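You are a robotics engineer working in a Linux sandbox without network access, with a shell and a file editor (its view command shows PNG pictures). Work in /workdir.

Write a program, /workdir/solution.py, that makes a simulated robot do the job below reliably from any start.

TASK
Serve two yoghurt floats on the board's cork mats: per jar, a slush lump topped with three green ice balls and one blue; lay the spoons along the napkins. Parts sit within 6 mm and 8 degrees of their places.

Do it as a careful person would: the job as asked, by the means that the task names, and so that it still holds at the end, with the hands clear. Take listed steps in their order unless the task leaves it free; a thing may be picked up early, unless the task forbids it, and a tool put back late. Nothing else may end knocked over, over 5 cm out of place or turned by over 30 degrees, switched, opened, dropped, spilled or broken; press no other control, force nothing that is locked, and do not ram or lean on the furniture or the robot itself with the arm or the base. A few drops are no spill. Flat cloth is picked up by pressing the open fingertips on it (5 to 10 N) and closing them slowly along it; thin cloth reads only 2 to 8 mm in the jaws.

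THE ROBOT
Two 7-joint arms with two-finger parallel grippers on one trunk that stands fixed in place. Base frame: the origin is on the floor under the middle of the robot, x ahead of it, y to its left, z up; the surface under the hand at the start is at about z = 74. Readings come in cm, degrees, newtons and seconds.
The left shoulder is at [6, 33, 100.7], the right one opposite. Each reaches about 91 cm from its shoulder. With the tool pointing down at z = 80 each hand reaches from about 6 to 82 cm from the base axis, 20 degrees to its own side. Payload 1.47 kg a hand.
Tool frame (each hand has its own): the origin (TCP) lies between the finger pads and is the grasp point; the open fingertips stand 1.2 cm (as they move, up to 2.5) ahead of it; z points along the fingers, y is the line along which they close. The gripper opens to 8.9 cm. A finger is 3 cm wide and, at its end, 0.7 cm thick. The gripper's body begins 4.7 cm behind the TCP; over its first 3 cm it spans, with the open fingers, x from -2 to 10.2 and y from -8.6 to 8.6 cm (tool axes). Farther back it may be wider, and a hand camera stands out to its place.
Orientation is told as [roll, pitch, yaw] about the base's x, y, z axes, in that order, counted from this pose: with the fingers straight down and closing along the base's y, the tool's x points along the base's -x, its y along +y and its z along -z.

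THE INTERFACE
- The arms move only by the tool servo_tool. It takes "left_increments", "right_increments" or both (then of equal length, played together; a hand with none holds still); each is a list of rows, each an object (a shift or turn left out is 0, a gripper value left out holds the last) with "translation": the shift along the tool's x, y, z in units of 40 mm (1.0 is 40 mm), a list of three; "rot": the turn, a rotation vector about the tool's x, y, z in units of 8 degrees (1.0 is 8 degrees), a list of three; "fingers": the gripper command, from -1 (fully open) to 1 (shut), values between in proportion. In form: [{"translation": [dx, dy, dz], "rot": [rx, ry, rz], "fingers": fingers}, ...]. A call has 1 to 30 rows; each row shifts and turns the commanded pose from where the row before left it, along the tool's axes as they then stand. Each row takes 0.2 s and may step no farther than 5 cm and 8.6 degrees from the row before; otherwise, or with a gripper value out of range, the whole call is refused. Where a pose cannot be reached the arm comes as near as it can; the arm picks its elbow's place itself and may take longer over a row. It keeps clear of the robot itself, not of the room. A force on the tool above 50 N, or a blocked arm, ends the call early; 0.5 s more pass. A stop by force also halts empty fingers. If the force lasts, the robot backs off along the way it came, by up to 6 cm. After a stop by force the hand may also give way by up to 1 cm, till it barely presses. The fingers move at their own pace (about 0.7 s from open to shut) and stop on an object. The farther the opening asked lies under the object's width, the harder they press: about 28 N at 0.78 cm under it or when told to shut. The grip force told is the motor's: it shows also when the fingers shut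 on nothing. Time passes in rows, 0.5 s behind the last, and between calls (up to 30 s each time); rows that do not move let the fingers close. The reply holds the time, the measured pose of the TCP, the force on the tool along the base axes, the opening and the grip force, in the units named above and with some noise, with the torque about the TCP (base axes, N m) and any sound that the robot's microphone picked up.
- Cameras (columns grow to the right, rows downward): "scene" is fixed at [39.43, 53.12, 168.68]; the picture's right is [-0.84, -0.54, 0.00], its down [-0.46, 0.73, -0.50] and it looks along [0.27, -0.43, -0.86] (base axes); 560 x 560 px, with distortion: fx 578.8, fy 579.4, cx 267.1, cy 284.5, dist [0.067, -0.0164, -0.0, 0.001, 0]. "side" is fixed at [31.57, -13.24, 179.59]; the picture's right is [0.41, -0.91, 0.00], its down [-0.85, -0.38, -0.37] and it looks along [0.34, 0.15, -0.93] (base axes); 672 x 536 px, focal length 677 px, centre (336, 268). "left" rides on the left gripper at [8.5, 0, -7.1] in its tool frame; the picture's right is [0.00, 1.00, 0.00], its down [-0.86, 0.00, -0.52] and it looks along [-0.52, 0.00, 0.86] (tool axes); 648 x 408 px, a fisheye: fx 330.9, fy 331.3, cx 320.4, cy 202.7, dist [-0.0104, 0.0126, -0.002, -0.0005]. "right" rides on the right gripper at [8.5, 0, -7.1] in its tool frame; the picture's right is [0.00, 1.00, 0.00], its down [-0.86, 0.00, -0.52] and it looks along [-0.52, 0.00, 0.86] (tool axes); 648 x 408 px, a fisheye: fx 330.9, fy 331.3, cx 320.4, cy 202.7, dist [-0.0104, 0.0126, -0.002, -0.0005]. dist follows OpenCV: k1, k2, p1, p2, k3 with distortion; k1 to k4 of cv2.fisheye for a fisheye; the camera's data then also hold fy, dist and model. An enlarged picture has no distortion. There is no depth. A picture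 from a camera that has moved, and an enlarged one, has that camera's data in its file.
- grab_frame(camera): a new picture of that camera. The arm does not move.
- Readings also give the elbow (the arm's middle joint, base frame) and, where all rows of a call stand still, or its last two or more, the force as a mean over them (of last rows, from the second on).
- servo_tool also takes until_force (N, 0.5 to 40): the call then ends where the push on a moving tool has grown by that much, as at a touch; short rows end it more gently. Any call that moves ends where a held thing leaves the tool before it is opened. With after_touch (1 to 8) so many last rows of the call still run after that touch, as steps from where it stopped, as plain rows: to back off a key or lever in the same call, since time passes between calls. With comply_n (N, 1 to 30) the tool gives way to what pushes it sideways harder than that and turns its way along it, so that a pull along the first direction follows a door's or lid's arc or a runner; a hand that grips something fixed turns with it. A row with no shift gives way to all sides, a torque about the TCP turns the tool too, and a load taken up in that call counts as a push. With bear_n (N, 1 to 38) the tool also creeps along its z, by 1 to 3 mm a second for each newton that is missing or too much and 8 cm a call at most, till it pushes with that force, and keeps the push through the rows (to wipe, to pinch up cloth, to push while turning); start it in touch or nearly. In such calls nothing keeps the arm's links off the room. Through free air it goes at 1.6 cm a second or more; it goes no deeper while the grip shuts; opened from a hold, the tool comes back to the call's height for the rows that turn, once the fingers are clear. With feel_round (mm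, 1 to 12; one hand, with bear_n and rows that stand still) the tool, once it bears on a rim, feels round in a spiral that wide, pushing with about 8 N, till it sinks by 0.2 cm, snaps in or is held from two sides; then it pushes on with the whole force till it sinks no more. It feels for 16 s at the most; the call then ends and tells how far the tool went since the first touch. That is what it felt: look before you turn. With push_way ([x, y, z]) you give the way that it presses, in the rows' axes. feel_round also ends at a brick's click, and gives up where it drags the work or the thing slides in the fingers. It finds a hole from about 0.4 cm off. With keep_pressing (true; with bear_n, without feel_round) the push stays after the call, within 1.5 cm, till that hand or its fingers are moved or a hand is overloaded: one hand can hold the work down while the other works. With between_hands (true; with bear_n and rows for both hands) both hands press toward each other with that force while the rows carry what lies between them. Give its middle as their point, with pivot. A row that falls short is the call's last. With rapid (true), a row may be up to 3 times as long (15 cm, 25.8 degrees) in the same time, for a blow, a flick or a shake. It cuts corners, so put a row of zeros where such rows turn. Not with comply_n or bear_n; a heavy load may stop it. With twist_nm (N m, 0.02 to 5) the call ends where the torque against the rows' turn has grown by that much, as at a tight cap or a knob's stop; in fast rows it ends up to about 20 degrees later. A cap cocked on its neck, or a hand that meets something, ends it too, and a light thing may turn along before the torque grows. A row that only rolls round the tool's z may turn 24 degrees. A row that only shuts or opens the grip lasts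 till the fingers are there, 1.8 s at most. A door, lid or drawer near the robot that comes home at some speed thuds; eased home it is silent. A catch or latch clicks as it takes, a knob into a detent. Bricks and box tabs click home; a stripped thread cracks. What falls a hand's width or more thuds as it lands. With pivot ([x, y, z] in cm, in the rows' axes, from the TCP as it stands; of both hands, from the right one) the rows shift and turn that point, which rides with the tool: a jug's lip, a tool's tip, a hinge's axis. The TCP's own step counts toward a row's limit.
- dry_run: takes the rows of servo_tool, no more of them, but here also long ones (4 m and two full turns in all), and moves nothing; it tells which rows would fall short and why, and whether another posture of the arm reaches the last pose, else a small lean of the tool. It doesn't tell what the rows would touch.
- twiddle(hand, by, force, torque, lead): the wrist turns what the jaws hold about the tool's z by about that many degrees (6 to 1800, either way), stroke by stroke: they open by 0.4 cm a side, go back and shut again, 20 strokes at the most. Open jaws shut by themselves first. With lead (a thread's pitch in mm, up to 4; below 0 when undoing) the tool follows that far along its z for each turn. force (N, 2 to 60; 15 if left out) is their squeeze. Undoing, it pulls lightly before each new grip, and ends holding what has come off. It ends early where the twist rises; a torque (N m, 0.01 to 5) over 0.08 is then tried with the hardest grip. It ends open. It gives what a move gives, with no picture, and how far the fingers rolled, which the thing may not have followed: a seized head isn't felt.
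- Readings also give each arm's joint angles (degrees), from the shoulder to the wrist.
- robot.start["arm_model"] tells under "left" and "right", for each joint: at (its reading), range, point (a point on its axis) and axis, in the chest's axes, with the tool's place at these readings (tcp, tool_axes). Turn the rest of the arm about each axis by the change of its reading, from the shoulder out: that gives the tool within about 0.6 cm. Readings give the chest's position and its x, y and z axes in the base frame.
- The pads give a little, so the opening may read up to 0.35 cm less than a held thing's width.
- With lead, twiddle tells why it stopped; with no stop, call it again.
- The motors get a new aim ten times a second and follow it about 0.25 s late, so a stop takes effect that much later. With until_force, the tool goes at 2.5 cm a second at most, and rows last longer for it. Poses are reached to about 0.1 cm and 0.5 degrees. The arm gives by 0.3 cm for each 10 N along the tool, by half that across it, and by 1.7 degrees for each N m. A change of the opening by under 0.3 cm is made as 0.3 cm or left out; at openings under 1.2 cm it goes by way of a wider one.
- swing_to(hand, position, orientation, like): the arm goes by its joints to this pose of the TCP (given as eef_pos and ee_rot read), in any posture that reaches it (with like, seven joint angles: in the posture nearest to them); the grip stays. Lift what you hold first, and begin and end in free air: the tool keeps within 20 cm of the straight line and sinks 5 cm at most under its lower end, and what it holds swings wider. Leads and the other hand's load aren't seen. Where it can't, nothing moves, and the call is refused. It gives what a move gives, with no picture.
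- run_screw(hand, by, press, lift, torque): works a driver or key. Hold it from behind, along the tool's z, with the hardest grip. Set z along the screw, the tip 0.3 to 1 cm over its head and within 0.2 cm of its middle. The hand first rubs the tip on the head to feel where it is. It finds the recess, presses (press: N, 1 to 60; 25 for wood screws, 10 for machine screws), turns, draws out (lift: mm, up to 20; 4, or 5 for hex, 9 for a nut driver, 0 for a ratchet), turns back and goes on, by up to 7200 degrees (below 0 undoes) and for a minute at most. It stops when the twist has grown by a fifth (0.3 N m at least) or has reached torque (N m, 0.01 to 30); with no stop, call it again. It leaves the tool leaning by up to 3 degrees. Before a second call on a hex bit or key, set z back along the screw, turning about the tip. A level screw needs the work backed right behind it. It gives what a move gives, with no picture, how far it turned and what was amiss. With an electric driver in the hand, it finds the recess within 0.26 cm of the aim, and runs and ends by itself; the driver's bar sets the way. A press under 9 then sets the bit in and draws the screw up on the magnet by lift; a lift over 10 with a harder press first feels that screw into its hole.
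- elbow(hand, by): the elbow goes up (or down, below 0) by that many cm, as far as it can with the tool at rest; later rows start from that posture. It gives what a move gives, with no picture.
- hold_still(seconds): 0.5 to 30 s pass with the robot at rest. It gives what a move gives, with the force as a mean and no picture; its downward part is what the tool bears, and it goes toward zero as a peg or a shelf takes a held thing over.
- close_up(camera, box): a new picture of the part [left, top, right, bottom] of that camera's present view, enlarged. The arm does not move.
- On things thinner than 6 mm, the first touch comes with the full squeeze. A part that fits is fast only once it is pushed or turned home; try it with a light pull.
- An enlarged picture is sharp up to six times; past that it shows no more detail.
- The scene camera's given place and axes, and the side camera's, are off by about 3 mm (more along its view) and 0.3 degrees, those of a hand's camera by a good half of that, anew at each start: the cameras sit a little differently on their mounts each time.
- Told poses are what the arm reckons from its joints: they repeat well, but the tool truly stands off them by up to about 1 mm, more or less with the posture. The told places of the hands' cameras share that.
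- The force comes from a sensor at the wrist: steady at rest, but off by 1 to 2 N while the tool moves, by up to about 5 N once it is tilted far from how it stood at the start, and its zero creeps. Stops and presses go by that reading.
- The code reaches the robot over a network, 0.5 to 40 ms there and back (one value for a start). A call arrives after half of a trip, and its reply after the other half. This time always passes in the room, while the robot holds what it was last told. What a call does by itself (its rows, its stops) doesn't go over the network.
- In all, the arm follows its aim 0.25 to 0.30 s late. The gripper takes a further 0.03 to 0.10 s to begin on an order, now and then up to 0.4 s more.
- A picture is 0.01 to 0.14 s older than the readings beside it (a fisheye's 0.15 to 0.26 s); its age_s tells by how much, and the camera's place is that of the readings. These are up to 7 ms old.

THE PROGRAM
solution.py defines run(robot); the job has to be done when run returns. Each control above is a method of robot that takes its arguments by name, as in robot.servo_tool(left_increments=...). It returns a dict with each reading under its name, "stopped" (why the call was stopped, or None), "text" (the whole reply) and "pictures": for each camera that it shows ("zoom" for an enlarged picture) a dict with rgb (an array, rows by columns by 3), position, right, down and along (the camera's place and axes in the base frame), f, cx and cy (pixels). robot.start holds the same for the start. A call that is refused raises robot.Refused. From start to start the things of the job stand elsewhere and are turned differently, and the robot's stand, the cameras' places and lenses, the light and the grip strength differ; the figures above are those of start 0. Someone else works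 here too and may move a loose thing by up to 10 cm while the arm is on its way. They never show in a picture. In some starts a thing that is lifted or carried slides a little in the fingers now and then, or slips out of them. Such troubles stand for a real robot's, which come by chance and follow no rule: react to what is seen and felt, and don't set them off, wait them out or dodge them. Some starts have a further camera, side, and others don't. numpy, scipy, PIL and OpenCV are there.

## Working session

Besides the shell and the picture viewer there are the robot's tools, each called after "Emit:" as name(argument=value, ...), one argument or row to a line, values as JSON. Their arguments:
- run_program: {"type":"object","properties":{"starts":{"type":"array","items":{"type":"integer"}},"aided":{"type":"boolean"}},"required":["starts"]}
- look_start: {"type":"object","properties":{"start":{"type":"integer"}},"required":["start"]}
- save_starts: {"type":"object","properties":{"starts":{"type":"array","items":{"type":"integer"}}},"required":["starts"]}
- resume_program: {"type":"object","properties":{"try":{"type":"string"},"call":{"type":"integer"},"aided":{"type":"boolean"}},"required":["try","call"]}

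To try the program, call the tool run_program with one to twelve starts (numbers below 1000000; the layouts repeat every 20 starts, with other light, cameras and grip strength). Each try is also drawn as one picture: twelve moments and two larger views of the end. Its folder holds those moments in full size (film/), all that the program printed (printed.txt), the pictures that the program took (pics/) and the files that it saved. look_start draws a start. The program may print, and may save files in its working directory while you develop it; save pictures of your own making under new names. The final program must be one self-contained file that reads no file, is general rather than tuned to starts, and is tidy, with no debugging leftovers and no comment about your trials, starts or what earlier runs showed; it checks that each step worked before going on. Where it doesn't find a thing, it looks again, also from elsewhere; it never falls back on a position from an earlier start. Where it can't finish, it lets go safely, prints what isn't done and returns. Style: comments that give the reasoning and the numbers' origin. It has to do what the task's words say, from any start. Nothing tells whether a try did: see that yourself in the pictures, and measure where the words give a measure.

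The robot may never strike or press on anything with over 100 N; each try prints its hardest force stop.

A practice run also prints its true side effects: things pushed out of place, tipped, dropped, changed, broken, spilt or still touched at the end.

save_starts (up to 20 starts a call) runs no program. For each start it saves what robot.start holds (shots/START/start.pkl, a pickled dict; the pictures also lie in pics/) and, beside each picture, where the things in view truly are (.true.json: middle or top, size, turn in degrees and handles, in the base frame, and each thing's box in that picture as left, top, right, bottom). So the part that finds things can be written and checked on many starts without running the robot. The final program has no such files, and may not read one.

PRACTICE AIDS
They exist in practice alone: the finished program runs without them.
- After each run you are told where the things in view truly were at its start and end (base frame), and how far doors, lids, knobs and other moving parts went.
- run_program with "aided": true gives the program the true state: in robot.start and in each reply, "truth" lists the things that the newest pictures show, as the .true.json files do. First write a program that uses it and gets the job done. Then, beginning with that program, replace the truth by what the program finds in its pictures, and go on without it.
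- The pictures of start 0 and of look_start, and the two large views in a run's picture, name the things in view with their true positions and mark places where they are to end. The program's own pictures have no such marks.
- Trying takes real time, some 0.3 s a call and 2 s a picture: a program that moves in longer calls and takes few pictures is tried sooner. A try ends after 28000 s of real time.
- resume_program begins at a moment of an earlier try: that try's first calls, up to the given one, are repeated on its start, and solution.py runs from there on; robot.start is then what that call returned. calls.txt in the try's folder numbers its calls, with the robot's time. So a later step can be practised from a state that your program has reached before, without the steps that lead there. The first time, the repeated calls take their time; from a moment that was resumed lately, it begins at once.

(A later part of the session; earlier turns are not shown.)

```bash
cd /workdir; cat src/a_head.py src/b_arm.py
```

```text
"""Serve two yoghurt floats as the instruction card on the table shows them.

Order: jars onto the cork mats, a slush lump into each, four ice balls onto each lump, spoons
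onto the napkins.  Everything is found with the two hand cameras.  Lengths are in cm, angles in
degrees, forces in N; a place is [x, y, z, yaw] of a thing's middle in the base frame.
"""
import contextlib
import itertools
from dataclasses import dataclass

import cv2
import numpy as np
from scipy import ndimage, optimize
from scipy.spatial.transform import Rotation

# ---------------------------------------------------------------------------------------------
# The things, with their sizes as measured in rectified pictures.

TABLE = 74.0                  # height of the table top
UP = np.array([0.0, 0.0, 1.0])
HEADINGS = np.arange(0.0, 360.0, 15.0)
BALLS = ("green", "blue")
KINDS = ("jar", "lump", *BALLS, "spoon")
RADIUS = {"jar": 4.05, "lump": 2.48, "green": 1.2, "blue": 1.2, "spoon": 7.1}
HALF = {"jar": 4.6, "lump": 1.3, "green": 1.2, "blue": 1.2, "spoon": 0.5}    # half the height
RIM, MOUTH = 3.2, 3.08        # radius of a jar's rim: its middle and its inside
YOGHURT = 3.9                 # radius of the yoghurt's surface
LUMP_EDGES = (0.35, 0.9)      # radii of a lump's edges, round its flat underside and its top
ON_EDGE = RADIUS["lump"] - HALF["lump"]   # a lump's middle is this much higher on its edge
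LUMP_IN_JAR = 0.1             # a lump's middle rests this far above its jar's middle
# A spoon's own axes: u across it, v toward its bowl.  Boxes are (u0, u1, v0, v1).
HANDLE = (-0.52, 0.52, -7.1, 1.65)
BOWL = (-1.25, 1.25, 3.5, 6.9)
BOWL_MIDDLE = np.array([0.0, (BOWL[2] + BOWL[3]) / 2, 0.0])
BOWL_RADII = np.array([BOWL[1], (BOWL[3] - BOWL[2]) / 2, 0.0])
MID_HANDLE = (HANDLE[2] + HANDLE[3]) / 2
GRIPS = MID_HANDLE + np.array([-2.6, -1.3, 0.0, 1.3, 2.6])    # the v at which it may be held
# The spoons' rest has their axes; its place is the top of its foot.  A handle lies in two forks.
REST = (-4.5, 4.5, -4.3, 4.3)
FORKS = [(u - 1.2, u + 1.2, v - 0.5, v + 0.5) for u in (-2.6, 2.6) for v in (-3.5, 3.05)]
REST_TOP, SADDLE, FORK_TOP = TABLE + 0.8, TABLE + 1.6, TABLE + 2.2
LOW_TOP = TABLE + 0.9         # the top of the dish and of the mould
# The board's own axes: u along it toward the napkin at its end, v across; its place is its top.
BOARD = (-16.0, 16.0, -7.0, 7.0)
BOARD_TOP = TABLE + 1.7
MATS, MAT_RADIUS, MAT_DEPTH = (-11.0, 5.0), 3.45, 0.5
NAPKINS = [(u - 2.0, u + 2.0, -6.4, 6.4) for u in (-3.0, 13.0)]
# The card's plan view shows the balls in a square round the jar's axis, blue toward +u and -v.
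# Given are each ball's direction from the axis, and where it waits till the last one is in.
TOPPING = (("green", 135.0, 135.0), ("green", 45.0, 51.0), ("green", 225.0, 219.0),
           ("blue", -45.0, -45.0))
TOPPING_RADIUS = 1.73         # four 2.4 cm balls that all but touch
AT_WALL = 2.05                # a ball this far from the jar's axis lies against the glass
# The card stands on a foot 42 wide and leans back; its place is the middle of that foot, with
# u pointing behind it.
CARD_HALF, CARD_HEIGHT, CARD_LEAN = 21.0, 26.0, 28.0


class Trouble(Exception):
    """A step went otherwise than planned: the hands are cleared and the table is looked over."""


class OutOfReach(Trouble):
    """A move fell short, with the arm stretched out or a joint at its end."""


@dataclass(eq=False)
class Thing:
    kind: str
    place: np.ndarray
    served: bool = False
    tilt: float = 0.0         # if it has fallen badly; a lump's yaw is then the way its top faces
    flipped: bool = False     # a lump that has bounced right over: no finger turns it in its jar

    @property
    def half(self):
        """Half its height; for a lump that has to be turned, the most that this comes to."""
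        return RADIUS["lump"] if self.kind == "lump" and self.tilt else HALF[self.kind]

    def beside(self, points):
        """Level distance of points from the thing."""
        u, v, z = np.moveaxis(to_own(self.place, points), -1, 0)
        if self.kind == "spoon":
            return np.minimum(outside(HANDLE, u, v), outside(BOWL, u, v))
        if self.kind == "jar":    # it narrows from its belly to its rim
            return np.hypot(u, v) - np.interp(z, (-0.6, HALF["jar"]), (RADIUS["jar"], RIM + 0.15))
        return np.hypot(u, v) - RADIUS[self.kind]


def unit(degrees):
    """Level direction(s) as 3-vectors."""
    a = np.radians(degrees)
    return np.stack([np.cos(a), np.sin(a), 0.0 * a], -1)


def wrap(degrees):
    return (degrees + 180.0) % 360.0 - 180.0


def apart(a, b):
    """Level distance between two places."""
    return float(np.hypot(a[0] - b[0], a[1] - b[1]))


def direction(start, points):
    """Level direction from a place to the point(s)."""
    d = np.asarray(points)[..., :2] - start[:2]
    return np.degrees(np.arctan2(d[..., 1], d[..., 0]))


def axes_of(place):
    return np.array([unit(place[3]), unit(place[3] + 90.0), [0.0, 0.0, 1.0]])


def to_room(place, points):
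    return place[:3] + np.asarray(points) @ axes_of(place)


def to_own(place, points):
    return (np.asarray(points) - place[:3]) @ axes_of(place).T


def outside(box, u, v):
    """Distance of (u, v) from a box, below zero within it."""
    du, dv = np.maximum(box[0] - u, u - box[1]), np.maximum(box[2] - v, v - box[3])
    return corner(du, dv)


def over_box(place, box, points):
    """The same for points of the room and a box in the own axes of a place."""
    own = to_own(place, points)
    return outside(box, own[..., 0], own[..., 1])


def corner(a, b):
    """Signed distance from a corner, given the signed distances from its two faces."""
    return np.hypot(np.maximum(a, 0.0), np.maximum(b, 0.0)) + np.minimum(np.maximum(a, b), 0.0)


def combinations(*choices):
    """Every way to take one number from each of the choices, as the rows of an array."""
    return np.array(list(itertools.product(*choices)))


def block(xs, ys, zs, step=0.8):
    """Points along the twelve edges of a box."""
    lines = [np.linspace(a, b, 2 + int(abs(b - a) / step)) for a, b in (xs, ys, zs)]
    points = combinations(*lines)
    on_face = (points == points.min(0)) | (points == points.max(0))
    return points[on_face.sum(1) >= 2]


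def skin(kind):
    """Points on a thing's surface, in its own axes."""
    if kind == "spoon":
        return np.vstack([block(box[:2], box[2:], (-0.5, 0.5)) for box in (HANDLE, BOWL)])
    ring = RADIUS[kind] * unit(np.arange(0.0, 360.0, 15.0))
    return np.vstack([ring * size + [0.0, 0.0, height * HALF[kind]]
                      for size, height in ((0.75, -1.0), (1.0, -0.5), (1.0, 0.4), (0.83, 1.0))])


# ---------------------------------------------------------------------------------------------
# Arms.  A pose is [x, y, z, heading, tilt, roll]: the heading is the way the hand's camera
# stands out from the tool, the tilt swings the fingers toward that heading about their closing
# line (which so stays level), and the roll tips the closing line.

HANDS = ("left", "right")
SIDE = {"left": 1.0, "right": -1.0}
OPEN = 8.9                    # widest opening of the jaws
PAD = 1.55                    # half the width of a finger pad
TRAVEL = 90.0                 # TCP height at which the hand and a held lump clear a served jar


def tool_axes(pose):
    """The tool's x, y, z axes as matrix columns, for one pose or an array of poses."""
    pose = np.asarray(pose, float)
    angles = np.stack([pose[..., 5], -pose[..., 4], pose[..., 3]], -1).reshape(-1, 3)
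    turned = Rotation.from_euler("xyz", angles, degrees=True).as_matrix()
    return turned.reshape(pose.shape[:-1] + (3, 3)) * [1.0, -1.0, -1.0]


def pose_with(point, in_tool, heading, tilt, roll=0.0):
    """The pose(s) with the tool-frame point in_tool at the given point of the room."""
    poses = np.stack(np.broadcast_arrays(0.0, 0.0, 0.0, heading, tilt, roll), -1)
    poses[..., :3] = point - np.einsum("...ij,...j->...i", tool_axes(poses), in_tool)
    return poses


def carried(poses, cloud):
    """Where a cloud of tool-frame points is at each of the poses."""
    return poses[:, None, :3] + np.einsum("nij,pj->npi", tool_axes(poses), cloud)


def shifted(pose, by):
    return pose + np.r_[by, 0.0, 0.0, 0.0]


def raised(pose, z=TRAVEL):
    return shifted(pose, [0.0, 0.0, max(z - pose[2], 0.0)])


def drawn_back(pose, by):
    return shifted(pose, -by * tool_axes(pose)[:, 2])


def tip(gap):
    """How far the fingertips stand ahead of the TCP: they swing on 5.5 cm links, from 1.2 cm
    when fully open to 2.5 cm when nearly shut."""
    return np.sqrt(5.5 ** 2 - (gap / 2 - 0.9) ** 2) - 3.0


def gripper(gap):
    """The gripper's convex parts as clouds of tool-frame points, from the fingertips back."""
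    g, t = gap / 2, tip(gap)
    knee = np.array([0.0, np.interp(gap, (1.0, 7.7), (5.6, 8.3)),
                     -np.interp(gap, (1.0, 5.0, 7.7), (4.0, 5.0, 6.2))])
    link = block((-0.7, 0.7), (g + 1.0, g + 3.0), (t - 5.5, t - 6.5))
    finger = [block((-PAD, PAD), (g, g + 0.7), (t, t - 3.8)),
              block((-0.75, 0.75), (g + 0.7, g + 1.35), (t - 0.85, t - 4.2)),
              block((-1.4, 1.4), (g, g + 1.7), (t - 3.6, t - 5.4)),
              np.vstack([link, knee + block((-0.7, 0.7), (-0.8, 0.0), (0.0, -1.0))])]
    body = [block((-2.3, 2.3), (-5.2, 5.2), (-4.7, -9.0), 1.6),
            block((-5.6, 3.7), (-4.3, 4.3), (-8.3, -15.5), 2.5),
            block((7.5, 11.1), (-1.6, 1.6), (-6.6, -9.9), 1.2)]       # the camera
    return finger + [part * [1.0, -1.0, 1.0] for part in finger] + body


class Arm:
    """One arm: what it can reach, and moves between poses."""

    def __init__(self, link, hand):
        self.link, self.hand = link, hand
        model = link.robot.start["arm_model"][hand]
        joints = np.array(model["point"]) + link.reading["chest position"]
        self.shoulder = joints[0]
        upper, fore = (np.linalg.norm(joints[a] - joints[b]) for a, b in ((3, 0), (4, 3)))
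        self.span = upper + fore
        # The wrist's middle lies behind the TCP and off the tool's axis, to any side.
        along = np.array(model["tool_axes"][2])
        wrist = np.array(model["tcp"]) - model["point"][4]
        self.wrist_back = wrist @ along
        self.wrist_side = np.linalg.norm(wrist - self.wrist_back * along)
        self.home = np.array([32.0, SIDE[hand] * 48.0, 100.0, 0.0, 0.0, 0.0])
        self.aim = None
        self.sync()

    def bearing(self, point):
        """Direction from the shoulder to the point(s): the heading with the last joint midway."""
        return direction(self.shoulder, point)

    def read(self, name):
        return self.link.reading[f"{self.hand}_{name}"]

    @property
    def gap(self):
        return self.read("finger_gap")

    def measured(self):
        """The pose as read, its heading counted through as the last joint stands."""
        roll, pitch, yaw = self.read("ee_rot")
        place = np.array(self.read("eef_pos"))
        if self.aim is None:
            near = self.bearing(place) + SIDE[self.hand] * self.read("joint angles")[6]
        else:
            near = self.aim[3]
        return np.r_[place, near + wrap(yaw + 180.0 - near), pitch, -roll]

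    def sync(self):
        """Go on from the measured pose, so that small offsets never add up."""
        self.aim = self.measured()

    def slack(self, poses):
        """Reach to spare (cm) at each pose; below zero it is out of the arm's range."""
        poses = np.asarray(poses)
        along = tool_axes(poses)[..., 2]
        flange = poses[..., :3] - self.wrist_back * along
        d = flange - self.shoulder
        axial = (d * along).sum(-1)
        radial = np.linalg.norm(d - axial[..., None] * along, axis=-1)
        stretch = np.hypot(axial, radial - self.wrist_side)
        # The last joint ends at 175 degrees; 25 are kept for the elbow's own swing.
        twist = 150.0 - np.abs(poses[..., 3] - self.bearing(flange))
        # Near the shoulder the elbow folds up and the first joint would have to whip round.
        folded = np.minimum(stretch - 22.0, np.hypot(d[..., 0], d[..., 1]) - 17.0)
        return np.minimum(np.minimum(self.span - 0.8 - stretch, folded), twist / 5.0)

    def rows(self, poses, gap=None):
        """Servo rows that lead through the poses, each in the axes of the one before."""
        rows, last = [], self.aim
        for pose in poses:
            axes = tool_axes(last)
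            turn = Rotation.from_matrix(axes.T @ tool_axes(pose)).as_rotvec(degrees=True)
            rows.append({"translation": (axes.T @ (pose[:3] - last[:3]) / 4.0).tolist(),
                         "rot": (turn / 8.0).tolist()})
            last = pose
        if gap is not None:
            rows[0]["fingers"] = float(np.clip(1.0 - 2.0 * gap / OPEN, -1.0, 1.0))
        return rows

    def steps(self, way, step):
        """The waypoints cut into rows of at most step cm and 8 degrees, eased at each end."""
        poses, last = [], self.aim
        for goal in way:
            d = goal - last
            length = max(np.linalg.norm(d[:3]) / step, np.abs(d[3:]).sum() / 8.0)
            if length > 1e-3:
                count = np.arange(1.0, np.ceil(length) + 3)
                speed = np.minimum(np.minimum(count, count[::-1]) / 3.0, 1.0)
                poses += [last + d * s for s in np.cumsum(speed) / speed.sum()]
            last = goal
        return poses or [last]

    def play(self, poses, gap=None, **options):
        """Run the poses as rows; returns why that was stopped, or None."""
        return self.link.play({self: poses}, gap, **options)

    def move(self, *way, step=4.0, gap=None):
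        return self.play(self.steps(way, step), gap)

    def rise(self, z):
        """Go straight up to that height, as nearly as the joints allow."""
        for _ in range(12):
            with contextlib.suppress(OutOfReach):
                self.move(raised(self.aim, z), step=2.0)
                return

    def askew(self):
        """Whether the elbow has wandered so far round that the first joint may meet its end, or
        the wrist has flipped, which costs 15 cm of reach."""
        angles = self.read("joint angles")
        return not -20.0 < angles[2] < 80.0 or abs(angles[4]) > 90.0 or angles[5] < 0.0

    def swing_home(self):
        """Go home by the joints, which brings the elbow back up over the line to the hand."""
        if self.aim[2] < TRAVEL + 4.0:            # on its way, the tool may sink by 5 cm
            raise Trouble(f"the {self.hand} hand is too low to swing home")
        self.link.reading = self.link.robot.swing_to(
            hand=self.hand, position=self.home[:3].tolist(), orientation=[0.0, 0.0, 180.0],
            like=[-45.0, -37.0, 14.0, 143.0, 8.0, 73.0, -38.0])
        self.aim = None
        self.sync()

    def feel(self, goal, force, step):
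        """Move in a line until the push grows by force; returns True if something was met."""
        count = max(1, int(np.ceil(np.linalg.norm(goal[:3] - self.aim[:3]) / step)))
        poses = np.linspace(self.aim, goal, count + 1)[1:]
        return self.play(list(poses), until_force=force) is not None

    def grip(self, gap):
        """Set the opening; the still rows behind it cover the gripper's late start."""
        self.play([self.aim] * 3, gap)

    def settle(self):
        """Let the arm come to rest: it follows 0.3 s late and pictures are up to 0.3 s old."""
        self.link.reading = self.link.robot.hold_still(seconds=0.5)
        self.sync()

    def trim(self, pose):
        """Come to rest at the pose more exactly than one move does, which misses by 0.1 cm."""
        self.settle()
        for _ in range(3):
            if apart(self.aim, pose) > 0.04:
                self.play([pose])
                self.settle()


class Link:
    """The robot's controls, with the newest readings."""

    def __init__(self, robot):
        self.robot, self.reading = robot, robot.start

    def play(self, ways, gap=None, **options):
        """Lead each arm through its poses, all at once; returns why that was stopped, or None."""
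        count = max(len(way) for way in ways.values())
        for first in range(0, count, 30):
            parts = {arm: (way + way[-1:] * count)[first:min(first + 30, count)]
                     for arm, way in ways.items()}
            rows = {f"{arm.hand}_increments": arm.rows(part, gap) for arm, part in parts.items()}
            self.reading = self.robot.servo_tool(**rows, **options)
            stopped, short = self.reading["stopped"], "out of reach" in self.reading["text"]
            for arm, part in parts.items():
                arm.aim = part[-1]
                if stopped or short:
                    arm.sync()
            if stopped:
                return stopped
            if short:
                raise OutOfReach("an arm fell short of its aim")
        return None
```

```bash
cd /workdir; cat src/c_view.py
```

```text
# ---------------------------------------------------------------------------------------------
# Pictures.  Colours are log ratios to green, less those of the table, which takes the camera's
# cast out.  Measured so (red, blue): green ball (-.03, -.43), blue ball (-.20, .08), yoghurt and
# slush (.17, -.25), spoon handle (.28, -.38), board (.41, -.30), paper (.12, -.10).

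CAMERA = np.array([8.5, 0.0, -7.1])       # a hand camera's place in the tool frame
LAMPS = unit(210.0)                       # the room is lit from behind the robot's right shoulder
CELL = 0.25                               # side of a cell of the maps of the table
MAP_X, MAP_Y = np.meshgrid(np.arange(18.0, 100.0, CELL), np.arange(-70.0, 70.0, CELL),
                           indexing="ij")


def level(z):
    """The maps' cells as points at the height z."""
    return np.stack([MAP_X, MAP_Y, np.full_like(MAP_X, z)], -1)


def cells(points):
    """Map indices of points."""
    index = np.rint((points[..., :2] - [MAP_X[0, 0], MAP_Y[0, 0]]) / CELL).astype(int)
    index = np.clip(index, 0, np.array(MAP_X.shape) - 1)
    return index[..., 0], index[..., 1]


class View:
    """One picture of a hand camera, with the parts that the gripper covers marked as unseen."""

    def __init__(self, picture, pose, gap):
        self.picture, self.pose, self.gap = picture, pose, gap
        self.axes = np.array([picture["right"], picture["down"], picture["along"]])
        self.eye = np.array(picture["position"], float)
        self.rgb = cv2.GaussianBlur(np.asarray(picture["rgb"], np.float32), (0, 0), 0.7)
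        self.chroma = np.log(self.rgb[..., ::2] + 8.0) - np.log(self.rgb[..., 1:2] + 8.0)
        self.maps = {"light": self.rgb.mean(2) / 150.0,        # the table reads about 150
                     "shade": self.rgb[..., 2] / 150.0,        # on cream, blue burns out last
                     "burnt": np.float32(self.rgb.max(2) > 248)}
        rows, columns = np.indices(self.rgb.shape[:2])
        # The fisheye's corners are black and the gripper's body fills the lowest rows.
        self.seen = ((np.hypot(columns - picture["cx"], rows - picture["cy"]) < 335)
                     & (rows < 385)).astype(np.uint8)

    def calibrate(self, shift, cast):
        """Apply the camera's true place on its mount and the table's colour as it sees it."""
        self.eye = self.picture["position"] + tool_axes(self.pose) @ shift
        red, blue = np.moveaxis(self.chroma - np.float32(cast), 2, 0)
        light = self.maps["light"]
        faded = 0.2 * np.clip((self.rgb[..., 2] - 205.0) / 50.0, 0.0, 1.0)    # blue clips first
        self.maps.update(red=red, green=-red - blue, blue=blue - red + faded, cream=red - blue,
                         tan=(red - blue) * light, yellow=-blue, tint=np.hypot(red, blue),
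                         slush=red - blue + 0.4 * light, steel=red - blue - 0.5 * light,
                         line=cv2.morphologyEx(light, cv2.MORPH_BLACKHAT, np.ones((7, 7))))
        for part in gripper(self.gap)[:8]:
            self.hide(self.pose[:3] + part @ tool_axes(self.pose).T)
        return self

    def project(self, points):
        """Pixel indices of points, by the fisheye model."""
        p = self.picture
        q = (points - self.eye) @ self.axes.T
        off = np.hypot(q[..., 0], q[..., 1]) + 1e-9
        angle = np.minimum(np.arctan2(off, q[..., 2]), 1.5)
        scale = angle * np.polyval([*p["dist"][::-1], 1.0], angle ** 2) / off
        pixels = q[..., :2] * scale[..., None] * [p["f"], p["fy"]] + [p["cx"], p["cy"]]
        return (pixels - 0.5).astype(np.float32)

    def hide(self, points):
        """Mark what lies behind a convex cloud of points as unseen."""
        hull = cv2.convexHull(np.rint(self.project(points)).astype(np.int32))
        cv2.fillConvexPoly(self.seen, hull, 0)
        cv2.polylines(self.seen, [hull], True, 0, 6)

    def narrow(self, ring):
        """Mark all as unseen that does not show through a ring of points."""
        within = np.zeros_like(self.seen)
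        self.seen &= cv2.fillConvexPoly(within, np.rint(self.project(ring)).astype(np.int32), 1)

    def sample(self, feature, points):
        """The feature at a 2-D array of points, and which of them are seen."""
        pixels = self.project(points)
        values = cv2.remap(self.maps[feature], pixels, None, cv2.INTER_LINEAR,
                           borderMode=cv2.BORDER_REPLICATE)
        return values, cv2.remap(self.seen, pixels, None, cv2.INTER_NEAREST) > 0


def top_view(views, feature, z):
    """The feature on the level z as a map, mostly from the steepest views; 0 where unseen."""
    points = level(z)
    total, weights = 0.0, 1e-9
    for view in views:
        values, seen = view.sample(feature, points)
        weight = seen * ((view.eye[2] - z) / np.linalg.norm(points - view.eye, axis=-1)) ** 10
        weight *= 1.0 - 0.99 * view.sample("burnt", points)[0]
        total, weights = total + weight * values, weights + weight
    return np.float32(total / weights)


def matches(image, area, pattern, size, floor, spacing, yaws=(0.0,)):
    """Where in the area a map is higher within a pattern than on each of its sides, as (x, y, yaw),
    the best first.  pattern(u, v) gives the inner region and the sides, out to size."""
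    x, y = np.meshgrid(*[np.arange(-size, size + CELL / 2, CELL)] * 2, indexing="ij")
    best, turn = np.zeros(image.shape), np.zeros(image.shape)
    for yaw in yaws:
        c, s, _ = unit(yaw)
        within, *sides = (np.float32(region / region.sum())
                          for region in pattern(c * x + s * y, c * y - s * x))
        score = area * np.min([cv2.filter2D(image, -1, within - side) for side in sides], 0)
        best, turn = np.maximum(score, best), np.where(score > best, yaw, turn)
    found = []
    while best.max() > floor and len(found) < 16:
        at = np.unravel_index(best.argmax(), best.shape)
        found.append((MAP_X[at], MAP_Y[at], turn[at]))
        best[np.hypot(MAP_X - MAP_X[at], MAP_Y - MAP_Y[at]) < spacing] = 0.0
    return found


# ---------------------------------------------------------------------------------------------
# Fitting an outline to the edges in one or more views.

@dataclass
class Edge:
    """A chain of points with the feature higher on its left, as the camera sees it."""
    points: np.ndarray
    feature: str
    step: float               # a step in the feature that is clearly this edge
    rough: float = 0.04       # how far the true edge may wander from the chain
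    form: str = "step"        # or "either" side higher, or a thin dark "line"


@dataclass
class Fit:
    place: np.ndarray
    agree: float              # share of the seen outline that has an edge where it should
    weakest: float            # the same for its worst edge, low also if that is hardly seen
    cover: float              # share of the outline that is seen, in the best view


def profiles(view, outline, place, offsets):
    """For each piece of the outline: edge strength across it, the blur of that, whether it is
    seen, how each number of the place moves it, and which edge it belongs to."""
    edges = outline(view, place)
    nudged = [outline(view, place + nudge) for nudge in 0.01 * np.eye(len(place))]
    pitch = offsets[1] - offsets[0]
    for k, edge in enumerate(edges):
        middles = (edge.points[1:] + edge.points[:-1]) / 2
        rays = middles - view.eye
        across = np.cross(rays, np.diff(edge.points, axis=0))
        across /= np.linalg.norm(across, axis=1, keepdims=True)
        values, seen = view.sample(edge.feature,
                                   middles[:, None] + offsets[:, None] * across[:, None])
        blur = np.hypot(edge.rough, np.linalg.norm(rays, axis=1).mean() / view.picture["f"])
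        width = blur / pitch
        order = 2 if edge.form == "line" else 1
        slope = ndimage.gaussian_filter1d(values, width, order=order, mode="nearest")
        # Scaled so that a sharp step, or a line as wide as the blur, reads its own height.
        strength = 2.5 * (-width) ** order * slope / edge.step
        if edge.form == "either":
            strength = np.abs(strength)
        moves = np.array([other[k].points - edge.points for other in nudged]) / 0.01
        levers = np.einsum("pnc,nc->np", (moves[:, 1:] + moves[:, :-1]) / 2, across)
        yield (strength * seen, np.full(len(rays), blur), seen[:, len(offsets) // 2], levers,
               np.full(len(rays), k))


def fit(views, outline, guess, search, doubt):
    """The place near guess at which outline(view, place) lies on edges.  Each number is first
    searched within +-search, then all are refined, held to the guess within about doubt."""
    guess, search, doubt = (np.asarray(a, float) for a in (guess, search, doubt))
    place, pitch = guess.copy(), 0.04
    for stage in range(4):
        reach = 0.6 if stage else 0.6 + 1.5 * search[:3].max()
        offsets = pitch * np.arange(-int(reach / pitch), int(reach / pitch) + 1)
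        parts = [[np.concatenate(a) for a in zip(*profiles(view, outline, place, offsets))]
                 for view in views]
        cover = max(part[2].mean() for part in parts)
        strength, blur, seen, levers, owner = (np.concatenate(a) for a in zip(*parts))
        if seen.sum() < 6:
            return Fit(guess, 0.0, 0.0, 0.0)
        strength, blur, levers = strength[seen], blur[seen], levers[seen]
        if stage == 0:
            votes = ndimage.uniform_filter1d(np.tanh(np.maximum(strength, -0.2)), 3)
            trials = combinations(*[np.linspace(-s, s, 17) if s else [0.0] for s in search])
            totals = sum(np.interp(trials @ lever, offsets, row)
                         for lever, row in zip(levers, votes))
            place += trials[totals.argmax()]
            continue
        near = strength * (np.abs(offsets) < (4.0 - 0.6 * stage) * blur[:, None])
        peak = near[:, 1:-1].argmax(1) + 1
        low, top, high = (strength[np.arange(len(peak)), peak + k] for k in (-1, 0, 1))
        between = np.clip((high - low) / np.maximum(4 * top - 2 * low - 2 * high, 1e-6), -1, 1)
        errors, change = offsets[peak] + pitch * between, np.zeros(len(place))
        for _ in range(5):
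            misfit = (errors - levers @ change) / blur
            weight = np.clip(top, 0.0, 1.0) ** 2 / blur ** 2 / (1.0 + misfit ** 2) ** 2
            change = np.linalg.solve(levers.T * weight @ levers + np.diag(doubt ** -2.0),
                                     levers.T * weight @ errors + (guess - place) / doubt ** 2)
        place += change
    good = (top > 0.5) & (np.abs(misfit) < 1.5)
    shares = np.bincount(owner[seen], good, owner.max() + 1) / np.maximum(
        np.bincount(owner, seen), 0.4 * np.bincount(owner))
    return Fit(place, good.mean(), shares.min(), cover)


def chain(a, b, step=0.3):
    return np.linspace(a, b, 2 + int(np.linalg.norm(np.subtract(b, a)) / step))


def loop(box, step=0.3):
    """A level box's outline, anticlockwise from above."""
    corners = [(box[i], box[j], 0.0) for i, j in ((0, 2), (1, 2), (1, 3), (0, 3), (0, 2))]
    return np.vstack([chain(a, b, step)[:-1] for a, b in zip(corners, corners[1:])]
                     + corners[:1])


CIRCLE = unit(np.linspace(0.0, 360.0, 61))


def silhouette(view, middle, radius, half, rounding, axis=UP):
    """The outline of a drum whose lower and upper edge are rounded by the two radii given; that
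    of a ball if all sizes are equal."""
    ray = middle - view.eye
    distance = np.linalg.norm(ray)
    side = np.cross(ray, view.axes[1])
    side /= np.linalg.norm(side)
    lean = radius / distance
    around = unit(np.linspace(0.0, 360.0, 241))[:, :2] @ [side, np.cross(side, ray / distance)]
    normals = around * np.sqrt(1 - lean ** 2) - lean * ray / distance
    along = normals @ axis[:, None]
    outward, rounding = normals - along * axis, np.where(along < 0.0, *rounding)
    outward /= np.linalg.norm(outward, axis=1, keepdims=True)
    points = (middle + (radius - rounding) * outward + rounding * normals
              + (half - rounding) * np.tanh(8.0 * along) * axis)
    length = np.r_[0.0, np.linalg.norm(np.diff(points @ view.axes[:2].T, axis=0), axis=1).cumsum()]
    return np.column_stack([np.interp(np.linspace(0.0, length[-1], len(CIRCLE)), length, column)
                            for column in points.T])


def finger_outline(view, shift):
    """The edges of the fully open pads as they seem to stand if the camera is off its told place
    by shift.  That is some 0.15 cm on each axis, as much as a ball has to spare in a jar."""
    inner, outer, end, side = 4.465, 5.24, 1.075, 1.48
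    pieces = (((-side, inner, end - 2.6), (-side, inner, end - 0.15)),
              ((0.15 - side, inner, end), (1.2, inner, end)),
              ((side, inner + 0.25, end), (side, inner + 0.6, end)),
              ((side, outer, end - 0.2), (side, outer, end - 2.2)))
    chains = [np.linspace(a, b, 13) for a, b in pieces]
    chains += [points[::-1] * [1.0, -1.0, 1.0] for points in chains]
    return [Edge(view.pose[:3] + (points - shift) @ tool_axes(view.pose).T, "light", 0.3, 0.02)
            for points in chains]


def table_cast(views):
    """The table's colour in a camera: it fills most of the working area."""
    points = level(TABLE)[48:240:4, 80:-80:4]
    colours = []
    for view in views:
        columns, rows = np.rint(view.project(points.reshape(-1, 3))).astype(int).T
        above_fingers = (rows >= 0) & (rows < 240) & (columns > 40) & (columns < 600)
        at = rows[above_fingers], columns[above_fingers]
        colours.append(view.chroma[at][view.maps["burnt"][at] == 0])
    colours = np.concatenate(colours)
    cast = np.median(colours, 0)
    for _ in range(3):
        cast = np.median(colours[np.linalg.norm(colours - cast, axis=1) < 0.07], 0)
    return cast
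```

```bash
cd /workdir; cat src/d_find.py
```

```text
# ---------------------------------------------------------------------------------------------
# Finding the things: a coarse match on a top view gives candidates, and one counts only if its
# whole outline then fits the pictures at a height where such a thing can lie.

def outline_of(kind):
    """The function that gives a thing's edges, for a view and a place.  Balls and lumps have no
    yaw; their fourth number is by how much they look larger than they usually do."""
    def ball(view, place):
        size, step = 1.15 + place[3], 0.2 if kind == "green" else 0.12
        return [Edge(silhouette(view, place[:3], size, size, (size, size)), kind, step, 0.03)]

    def lump(view, place):
        points = silhouette(view, place[:3], 2.55 + place[3], HALF[kind] + place[3], (0.9, 0.9))
        return [Edge(points, "slush", 0.25, 0.08)]

    def jar(view, place):
        rim = place[:3] + RIM * CIRCLE + [0.0, 0.0, HALF[kind] - 0.1]
        return [Edge(rim, "light", 0.12, 0.1, "line")]

    def spoon(view, place):
        bowl = BOWL_MIDDLE + BOWL_RADII * CIRCLE[::2] + 0.1 * UP
        return [Edge(to_room(place, loop(HANDLE, 0.2) + [0.0, 0.0, 0.2]), "tan", 0.1, 0.06),
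                Edge(to_room(place, bowl), "steel", 0.2, 0.06, "either")]

    def board(view, place):
        cork = [MAT_RADIUS * CIRCLE + [u, 0.0, 0.0] for u in MATS]
        return ([Edge(to_room(place, loop(box)), "light", 0.5) for box in NAPKINS]
                + [Edge(to_room(place, mat), "tan", 0.2, 0.15) for mat in cork])

    def rest(view, place):
        return [Edge(to_room(place, loop(REST)), "red", 0.2, 0.15)]

    def card(view, place):
        top = 6.0 * np.array([np.tan(np.radians(CARD_LEAN)), 0.0, 1.0])
        left, right = np.array([[0.0, CARD_HALF, 0.0], [0.0, -CARD_HALF, 0.0]])
        return [Edge(to_room(place, chain(a, b, 0.5)), "light", 0.15, 0.15)
                for a, b in ((left + top, left), (left, right), (right, right + top))]

    return dict(jar=jar, lump=lump, spoon=spoon, board=board, rest=rest, card=card).get(kind, ball)


def tipped_lump(tilt, feature, step):
    """The same for a lump whose top is tipped that far toward its yaw."""
    def outline(view, place):
        axis = np.cos(np.radians(tilt)) * UP + np.sin(np.radians(tilt)) * unit(place[3])
        return [Edge(silhouette(view, place[:3], 2.5, 1.33, LUMP_EDGES, axis), feature, step, 0.07)]

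    return outline


def nearest(views, place, count):
    """The views that show a place from nearest, of those that show it at all."""
    around = place[:3] + 2.0 * CIRCLE[None, ::10]
    showing = [view for view in views if view.sample("light", around)[1].mean() > 0.3]
    return sorted(showing, key=lambda view: np.linalg.norm(view.eye - place[:3]))[:count]


def looks_like(view, kind, place):
    """Whether the colour within a fitted outline is that of the kind."""
    middle, radius = {"jar": (-1.0, 2.0), "lump": (0.5, 1.6)}.get(kind, (0.0, 0.8))
    points = np.linspace(0.2, 1.0, 4)[:, None, None] * radius * CIRCLE[::4] + [0.0, 0.0, middle]
    if kind == "spoon":
        points = chain((0.0, -6.0, 0.4), (0.0, 1.0, 0.4))[None]

    def colour(feature):
        values, seen = view.sample(feature, to_room(place, points))
        return np.median(values[seen]) if seen.any() else np.nan

    # The dish and the board are darker than any of them, unless the hand is near and shades them.
    if not colour("light") > np.interp(view.eye[2] - place[2], (12.0, 30.0), (0.2, 0.55)):
        return False
    burnt = colour("burnt") > 0.5             # right under a lamp, little is left of any colour
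    if kind in BALLS:
        return colour(kind) > (0.08 if burnt else 0.19 if kind == "green" else 0.12)
    if kind == "spoon":
        return colour("cream") > 0.35 and colour("green") > -0.05
    return burnt or colour("cream") > 0.28 and colour("red") < 0.27 and colour("green") < 0.22


def refit(views, kind, guess, search=0.6, expected=True):
    """The fit of a thing that lies about at the guess, or None if it is not there.  Where none is
    expected, each of its edges has to show, unless nearly all of the outline does."""
    spoon = kind == "spoon"
    guess = np.r_[guess[:3], guess[3] if spoon else 0.0]
    found = fit(views, outline_of(kind), guess, (search, search, 0.0, 5.0 * spoon),
                (1.0, 1.0, 0.5, 10.0) if spoon else (1.0, 1.0, 0.2, 0.04))
    enough = 0.4 if kind in BALLS else 0.55       # the balls' colours tell much by themselves
    if kind == "lump" and found.agree < enough:   # it may have fallen and stand on its edge
        fits = [fit(views, tipped_lump(90.0, "slush", 0.25), guess + [0.0, 0.0, ON_EDGE, yaw],
                    (search, search, 0.0, 0.0), (1.0, 1.0, 0.1, 10.0)) for yaw in HEADINGS[:12]]
        found, enough = max(fits, key=lambda found: found.agree), 0.7
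    shown = found.agree if expected or found.agree > 0.7 else found.weakest
    if shown < enough or found.cover < 0.5 or abs(found.place[2] - guess[2]) > 2.0:
        return None
    # A jar that is expected may be full already, so its colour tells nothing.
    return found if expected and kind == "jar" or looks_like(views[-1], kind, found.place) else None


def upside_down(view, spoon):
    """Whether a spoon that is seen from above shows its back.  That mirrors the room's lamps half
    a radius from the bowl's middle toward them; the hollow side does so as far the other way."""
    disc = np.linspace(0.1, 0.9, 9)[:, None, None] * CIRCLE[1:]
    light = view.sample("light", to_room(spoon, BOWL_MIDDLE + BOWL_RADII * disc))[0]
    glint = np.maximum(light - np.median(light), 0.0) ** 2
    return (glint * (disc @ axes_of(spoon) @ LAMPS - 0.1)).sum() > 0.0


def bowl_edges(view, spoon):
    """How sharply a spoon's bowl shows at the weaker of its sides, and between them.  An edge
    reads 0.05 or more; bare ground and soft shadows read 0.02 at most."""
    us, vs = np.arange(-1.5, 1.6, 0.1), np.arange(4.7, 5.8, 0.2)
    points = to_room(spoon, np.stack(np.broadcast_arrays(us, vs[:, None], 0.1), -1))
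    light, cream = (view.sample(feature, points)[0] for feature in ("light", "cream"))
    bends = np.median(np.abs(np.diff([np.log(light + 0.05), cream], 2)).sum(0), 0)
    return min(bends[:5].max(), bends[-5:].max()), bends[5:-5].max()


def lean_of(view, jar):
    """How far a jar that is seen from above leans, as its yoghurt lies off the middle of its rim.
    An upright one reads under 2 degrees, and then this gives 0.  With its foot on the edge of a
    mat's hollow it leans by about 4, and no ball would stay where it is put."""
    def outline(view, place):
        return [Edge(place[:3] + place[3] * CIRCLE, "cream", 0.15, 0.05)]

    surface = LUMP_IN_JAR - HALF["lump"]
    found = fit([view], outline, np.r_[jar[:3] + surface * UP, YOGHURT], (0.6, 0.6, 0.0, 0.0),
                (2.0, 2.0, 0.02, 0.2))
    lean = np.degrees(apart(found.place, jar) / (HALF["jar"] - surface))
    return lean if lean > 2.4 and found.agree > 0.6 else 0.0


def sight_put(view, kind, guess):
    """The jar or spoon that was put at the guess, as a view from above shows it, or None.  If it
    fell before, a jar may have been taken aslant, and a spoon end for end, on its edge or upside
    down."""
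    found = refit([view], kind, guess, 1.0 if kind == "jar" else 1.6)
    if found is None:
        return None
    place = found.place
    if kind == "jar":
        return Thing(kind, place, tilt=lean_of(view, np.r_[place[:2], guess[2]]))
    if max(bowl_edges(view, place)) < 0.035:
        place = np.r_[to_room(place, [0.0, 2.0 * MID_HANDLE, 0.0]), place[3] + 180.0]
    sides, between = bowl_edges(view, place)
    on_edge = sides < 0.035 and between > 0.1
    return Thing(kind, place, tilt=90.0 if on_edge else 180.0 * upside_down(view, place))


def ring(inner, outer):
    return lambda u, v: (np.hypot(u, v) >= inner) & (np.hypot(u, v) <= outer)


def candidates(views, kind, area, floor):
    """Rough places where a thing of the kind may lie, at about the height of that floor."""
    def blobs(feature, z, top, radius, least):
        image = np.clip(top_view(views, feature, z) / top, 0.0, 1.0)
        within, around = ring(0.0, 0.85 * radius), ring(radius + 0.4, radius + 1.0)
        found = matches(image, area, lambda u, v: (within(u, v), around(u, v)), radius + 1.0, least,
                        1.6 * radius)
        return [np.array([x, y, z, 0.0]) for x, y, _ in found]

    z = floor + HALF[kind]
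    if kind in BALLS:
        return blobs(kind, z, 0.35 if kind == "green" else 0.22, RADIUS[kind], 0.25)
    if kind == "lump":
        return blobs("slush", z + 0.4, 0.9, RADIUS[kind], 0.15)
    if kind == "jar":
        image = np.clip(top_view(views, "line", z + HALF[kind]) / 0.2, 0.0, 1.0)
        on, inner, outer = ring(3.0, 3.4), ring(2.3, 2.7), ring(3.7, 4.1)
        found = matches(image, area, lambda u, v: (on(u, v), inner(u, v), outer(u, v)),
                        4.25, 0.1, 2.0)
        return [np.array([x, y, z, 0.0]) for x, y, _ in found]

    def handle(u, v):
        return [outside((middle - 0.3, middle + 0.3, -4.4, 4.4), u, v) < 0.0
                for middle in (0.0, -1.0, 1.0)]

    guesses = []
    for z in (z + 1.6, z):    # on its rest or on the board, or fallen on the table
        found = matches(top_view(views, "tan", z), area, handle, 4.75, 0.04, 2.5,
                        np.arange(0.0, 180.0, 6.0))
        guesses += [np.r_[[x, y, z] - MID_HANDLE * unit(yaw + end + 90.0), yaw + end]
                    for x, y, yaw in found for end in (0.0, 180.0)]
    return guesses


def find(views, kind, area, floor=TABLE, known=()):
    """The places of all things of a kind that the views show, the clearest first.  The views are
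    tried singly, as the two cameras disagree by up to 0.4 cm from afar."""
    fits = []
    for n, guess in enumerate([*known, *candidates(views, kind, area, floor)]):
        for farther, view in enumerate(nearest(views, guess, 3)):
            found = refit([view], kind, guess, 1.0, n < len(known))
            if found:         # a slanting view also fits at a wrong height, so it counts less
                fits.append((found.agree + 0.3 * found.weakest - 0.2 * farther, found))
                break
    things = []
    for _, found in sorted(fits, key=lambda item: -item[0]):
        grip = to_room(found.place, [0.0, MID_HANDLE * (kind == "spoon"), 0.0])
        if all(other.beside(grip) > (2.0 if kind == "spoon" else 0.5) for other in things):
            things.append(Thing(kind, found.place))
    return [thing.place for thing in things]


def find_sunk_lump(view, jar):
    """The lump in a jar that is seen from above, in a list; empty if it has none.  It is as cream
    as the yoghurt, but casts a shadow on that.  It may lie flat, lean on the glass or stand on
    its edge."""
    def fit_at(tilt, yaw):
        guess = jar[:3] + LUMP_IN_JAR * UP
        if tilt:                  # it stands higher, and toward one side
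            guess += ON_EDGE * UP - 0.7 * unit(yaw)
        search = 0.7 if tilt else 1.3
        found = fit([view], tipped_lump(tilt, "light", 0.1), np.r_[guess, yaw],
                    (search, search, 0.0, 0.0), (2.0, 2.0, 0.05, 10.0))
        return found.agree - 0.1 * bool(tilt), Thing("lump", found.place, True, tilt)

    view.narrow(jar[:3] + (MOUTH - 0.25) * CIRCLE + HALF["jar"] * UP)
    fits = [fit_at(0.0, 0.0)]
    if fits[0][0] < 0.8:
        fits += [fit_at(tilt, yaw) for tilt in (35.0, 45.0, 57.0, 68.0, 90.0) for yaw in HEADINGS]
    agree, lump = max(fits, key=lambda found: found[0])
    find_sunk_lump.last = agree, lump
    # The outline is much the same either way round.  One that leans has its top toward the axis.
    if lump.tilt == 0.0:
        lump.flipped = shows_underside(view, lump.place)
    elif lump.tilt == 90.0:
        lump.place[3] = top_side(view, lump.place, "light")
    elif unit(lump.place[3]) @ (lump.place[:3] - jar[:3]) > 0.0:
        lump.place[3] += 180.0
    return [lump] if agree > 0.48 else []     # an empty jar reads under 0.3, a lump over 0.65


def sight_fallen_lump(view, guess):
    """The lump that fell about at the guess, as a view from above shows it, or None."""
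    found = refit([view], "lump", guess, 1.3)
    if found is None:
        return None
    place = found.place
    if place[2] < guess[2] + ON_EDGE / 2:
        place[2] = guess[2]
        return Thing("lump", place, tilt=180.0 * shows_underside(view, place))
    place[3] = top_side(view, place, "slush")
    return Thing("lump", place, tilt=90.0)


def shows_underside(view, lump):
    """Whether a lump that lies flat is upside down, by how unevenly its middle is lit, apart from
    its yellow speckle.  Its heaped top reads 0.006 or more, its flat underside 0.004 at most."""
    def detail(image):
        fine = ndimage.gaussian_filter(image, 1.5) - ndimage.gaussian_filter(image, 5.0)
        return fine[np.hypot(us[:, None], us) < 1.4]

    us = np.arange(-1.6, 1.61, 0.05)
    grid = lump[:3] + np.stack(np.broadcast_arrays(us[:, None], us, HALF["lump"]), -1)
    shade = detail(np.log(view.sample("shade", grid)[0] + 0.05))
    speckle = detail(view.sample("yellow", grid)[0])
    relief = np.std(shade - speckle * (shade @ speckle) / (speckle @ speckle + 1e-9))
    shows_underside.last = relief
    return relief < 0.005


def top_side(view, lump, feature):
    """Which way the top of a lump on its edge faces: along its yaw or against it.  The outline is
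    ragged by about 0.005 along its flat underside, and by over 0.012 along its heaped top."""
    def roughness(yaw):
        values, seen = view.sample(feature, to_room(np.r_[lump[:3], yaw], grid))
        rise = ndimage.gaussian_filter(values, (1.5, 3.0), order=(0, 1), mode="nearest")
        edge = (rise * seen).argmin(1)
        shown = seen[np.arange(len(vs)), np.minimum(edge + 4, len(us) - 1)] & (edge > 0)
        if shown.sum() < 12:
            return np.inf
        v, u = vs[shown], us[edge[shown]]
        return np.std(u - np.polyval(np.polyfit(v, u, 2), v))

    us, vs = np.arange(1.05, 1.85, 0.01), np.arange(-1.6, 1.61, 0.1)
    grid = np.stack(np.broadcast_arrays(us, vs[:, None], 0.5), -1)
    top_side.last = roughness(lump[3]), roughness(lump[3] + 180.0)
    return max((lump[3], lump[3] + 180.0), key=roughness)


def slide_of(view, kind, middle):
    """How far a ball or lump that was taken at the tool-frame point middle has slid toward the
    fingertips; None if it is gone.  One view can't tell which way it slid, as the outline is too
    lumpy to give its distance, so that is taken to be downward."""
    def in_room(place):
        return np.r_[view.pose[:3] + tool_axes(view.pose) @ place[:3], place[3]]

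    def outline(view, place):     # in the hand's shade its colour shows less than its brightness
        edge, = outline_of(kind)(view, in_room(place))
        return [edge, Edge(edge.points, "light", 0.15, edge.rough, "either")]

    found = fit([view], outline, np.r_[middle, 0.0], (0.0, 0.0, 1.0, 0.15), (0.02, 0.05, 1.0, 0.1))
    slide_of.last = found
    if found.agree > 0.35 and looks_like(view, kind, in_room(found.place)):
        return found.place[2] - middle[2]
    return None


def fit_board(views, guess, search):
    return fit(views, outline_of("board"), guess, (search, search, 0.0, 4.0 * search),
               (1.0, 1.0, 0.01, 5.0))


def find_board(views, area, yaws):
    """The board is the one large reddish thing.  Turned half round it would still have its
    napkins and one mat in place, but no wood round the other mat."""
    def pattern(u, v):
        edge = outside(BOARD, u, v)
        paper = np.min([outside(box, u, v) for box in NAPKINS], 0) < 0.0
        return (edge < 0.0) & ~paper, paper | ((edge > 0.0) & (edge < 1.0))

    def merit(found):
        round_mat = to_room(found.place, loop((MATS[0] - 4.0, MATS[0] + 4.0, -6.0, 6.0)))
        return found.agree + image[cells(round_mat)].mean()

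    image = np.clip((top_view(views, "red", BOARD_TOP) - 0.12) / 0.2, 0.0, 1.0)
    guesses = []
    for x, y, yaw in matches(image, area, pattern, 18.5, 0.2, 5.0, yaws)[:3]:
        guess = np.array([x, y, BOARD_TOP, yaw])
        between_napkins = np.mean(NAPKINS, 0)[:2].mean()
        guesses += [guess, np.r_[to_room(guess, [2 * between_napkins, 0.0, 0.0]), yaw + 180.0]]
    fits = [fit_board(views, guess, 1.5) for guess in guesses
            if np.abs(wrap(guess[3] - yaws)).min() < 10.0]
    best = max(fits, key=merit, default=None)
    return best.place if best and best.agree > 0.45 else None     # jars may cover both mats


def find_rest(views, area, yaw):
    """Off the board, the rest is the only wooden thing that large.  It is all but square, so its
    yaw has to be known roughly."""
    def pattern(u, v):
        edge = outside(REST, u, v)
        return edge < 0.0, (edge > 0.5) & (edge < 1.5)

    image = np.clip((top_view(views, "red", REST_TOP) - 0.12) / 0.2, 0.0, 1.0)
    yaws = yaw + np.arange(-42.0, 43.0, 6.0)
    for x, y, turn in matches(image, area, pattern, 8.0, 0.5, 5.0, yaws)[:3]:
        guess = np.array([x, y, REST_TOP, turn])
        found = fit(nearest(views, guess, 2), outline_of("rest"), guess, (0.8, 0.8, 0.0, 6.0),
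                    (1.0, 1.0, 0.01, 5.0))
        if found.agree > 0.5:
            return found.place
    return None


def find_card(views, area):
    """The card is the only pale thing that wide; it faces the robot."""
    def pattern(u, v):
        edge = outside((0.0, 3.0, -CARD_HALF, CARD_HALF), u, v)
        return edge < 0.0, (edge > 0.0) & (edge < 2.0) & (u < 3.0)

    image = np.clip(top_view(views, "cream", TABLE) / 0.15, 0.0, 1.0)
    for x, y, yaw in matches(image, area, pattern, 23.5, 0.3, 5.0, np.arange(-30, 31, 3.0))[:3]:
        found = fit(views, outline_of("card"), [x, y, TABLE, yaw], (1.0, 1.5, 0.0, 2.0),
                    (1.0, 1.0, 0.01, 3.0))
        if found.agree > 0.4:
            return found.place
    return None


def hide_card(view, card):
    """The card shows balls and jars too.  It is hidden strip by strip, as the fisheye bends it."""
    if card is not None:
        top = CARD_HEIGHT * np.array([np.tan(np.radians(CARD_LEAN)), 0.0, 1.0])
        for v in np.arange(-CARD_HALF, CARD_HALF, 3.0):
            sides = [chain((0.0, side, 0.0), top + (0.0, side, 0.0), 4.0) for side in (v, v + 3.0)]
            view.hide(to_room(card, np.vstack(sides)))


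def bare_table(views):
    """The cells that show nothing but the table, and the table's whole top."""
    light = top_view(views, "light", TABLE)
    bare = (top_view(views, "tint", TABLE) < 0.085) & (light > 0.65 * np.median(light))
    labels = ndimage.label(ndimage.binary_opening(bare, iterations=4))[0]
    largest = labels == np.bincount(labels[labels > 0], minlength=1).argmax()
    top = np.zeros(bare.shape, np.uint8)
    cv2.fillConvexPoly(top, cv2.convexHull(cv2.findNonZero(np.uint8(largest))), 1)
    return bare, ndimage.binary_erosion(top, iterations=4)
```

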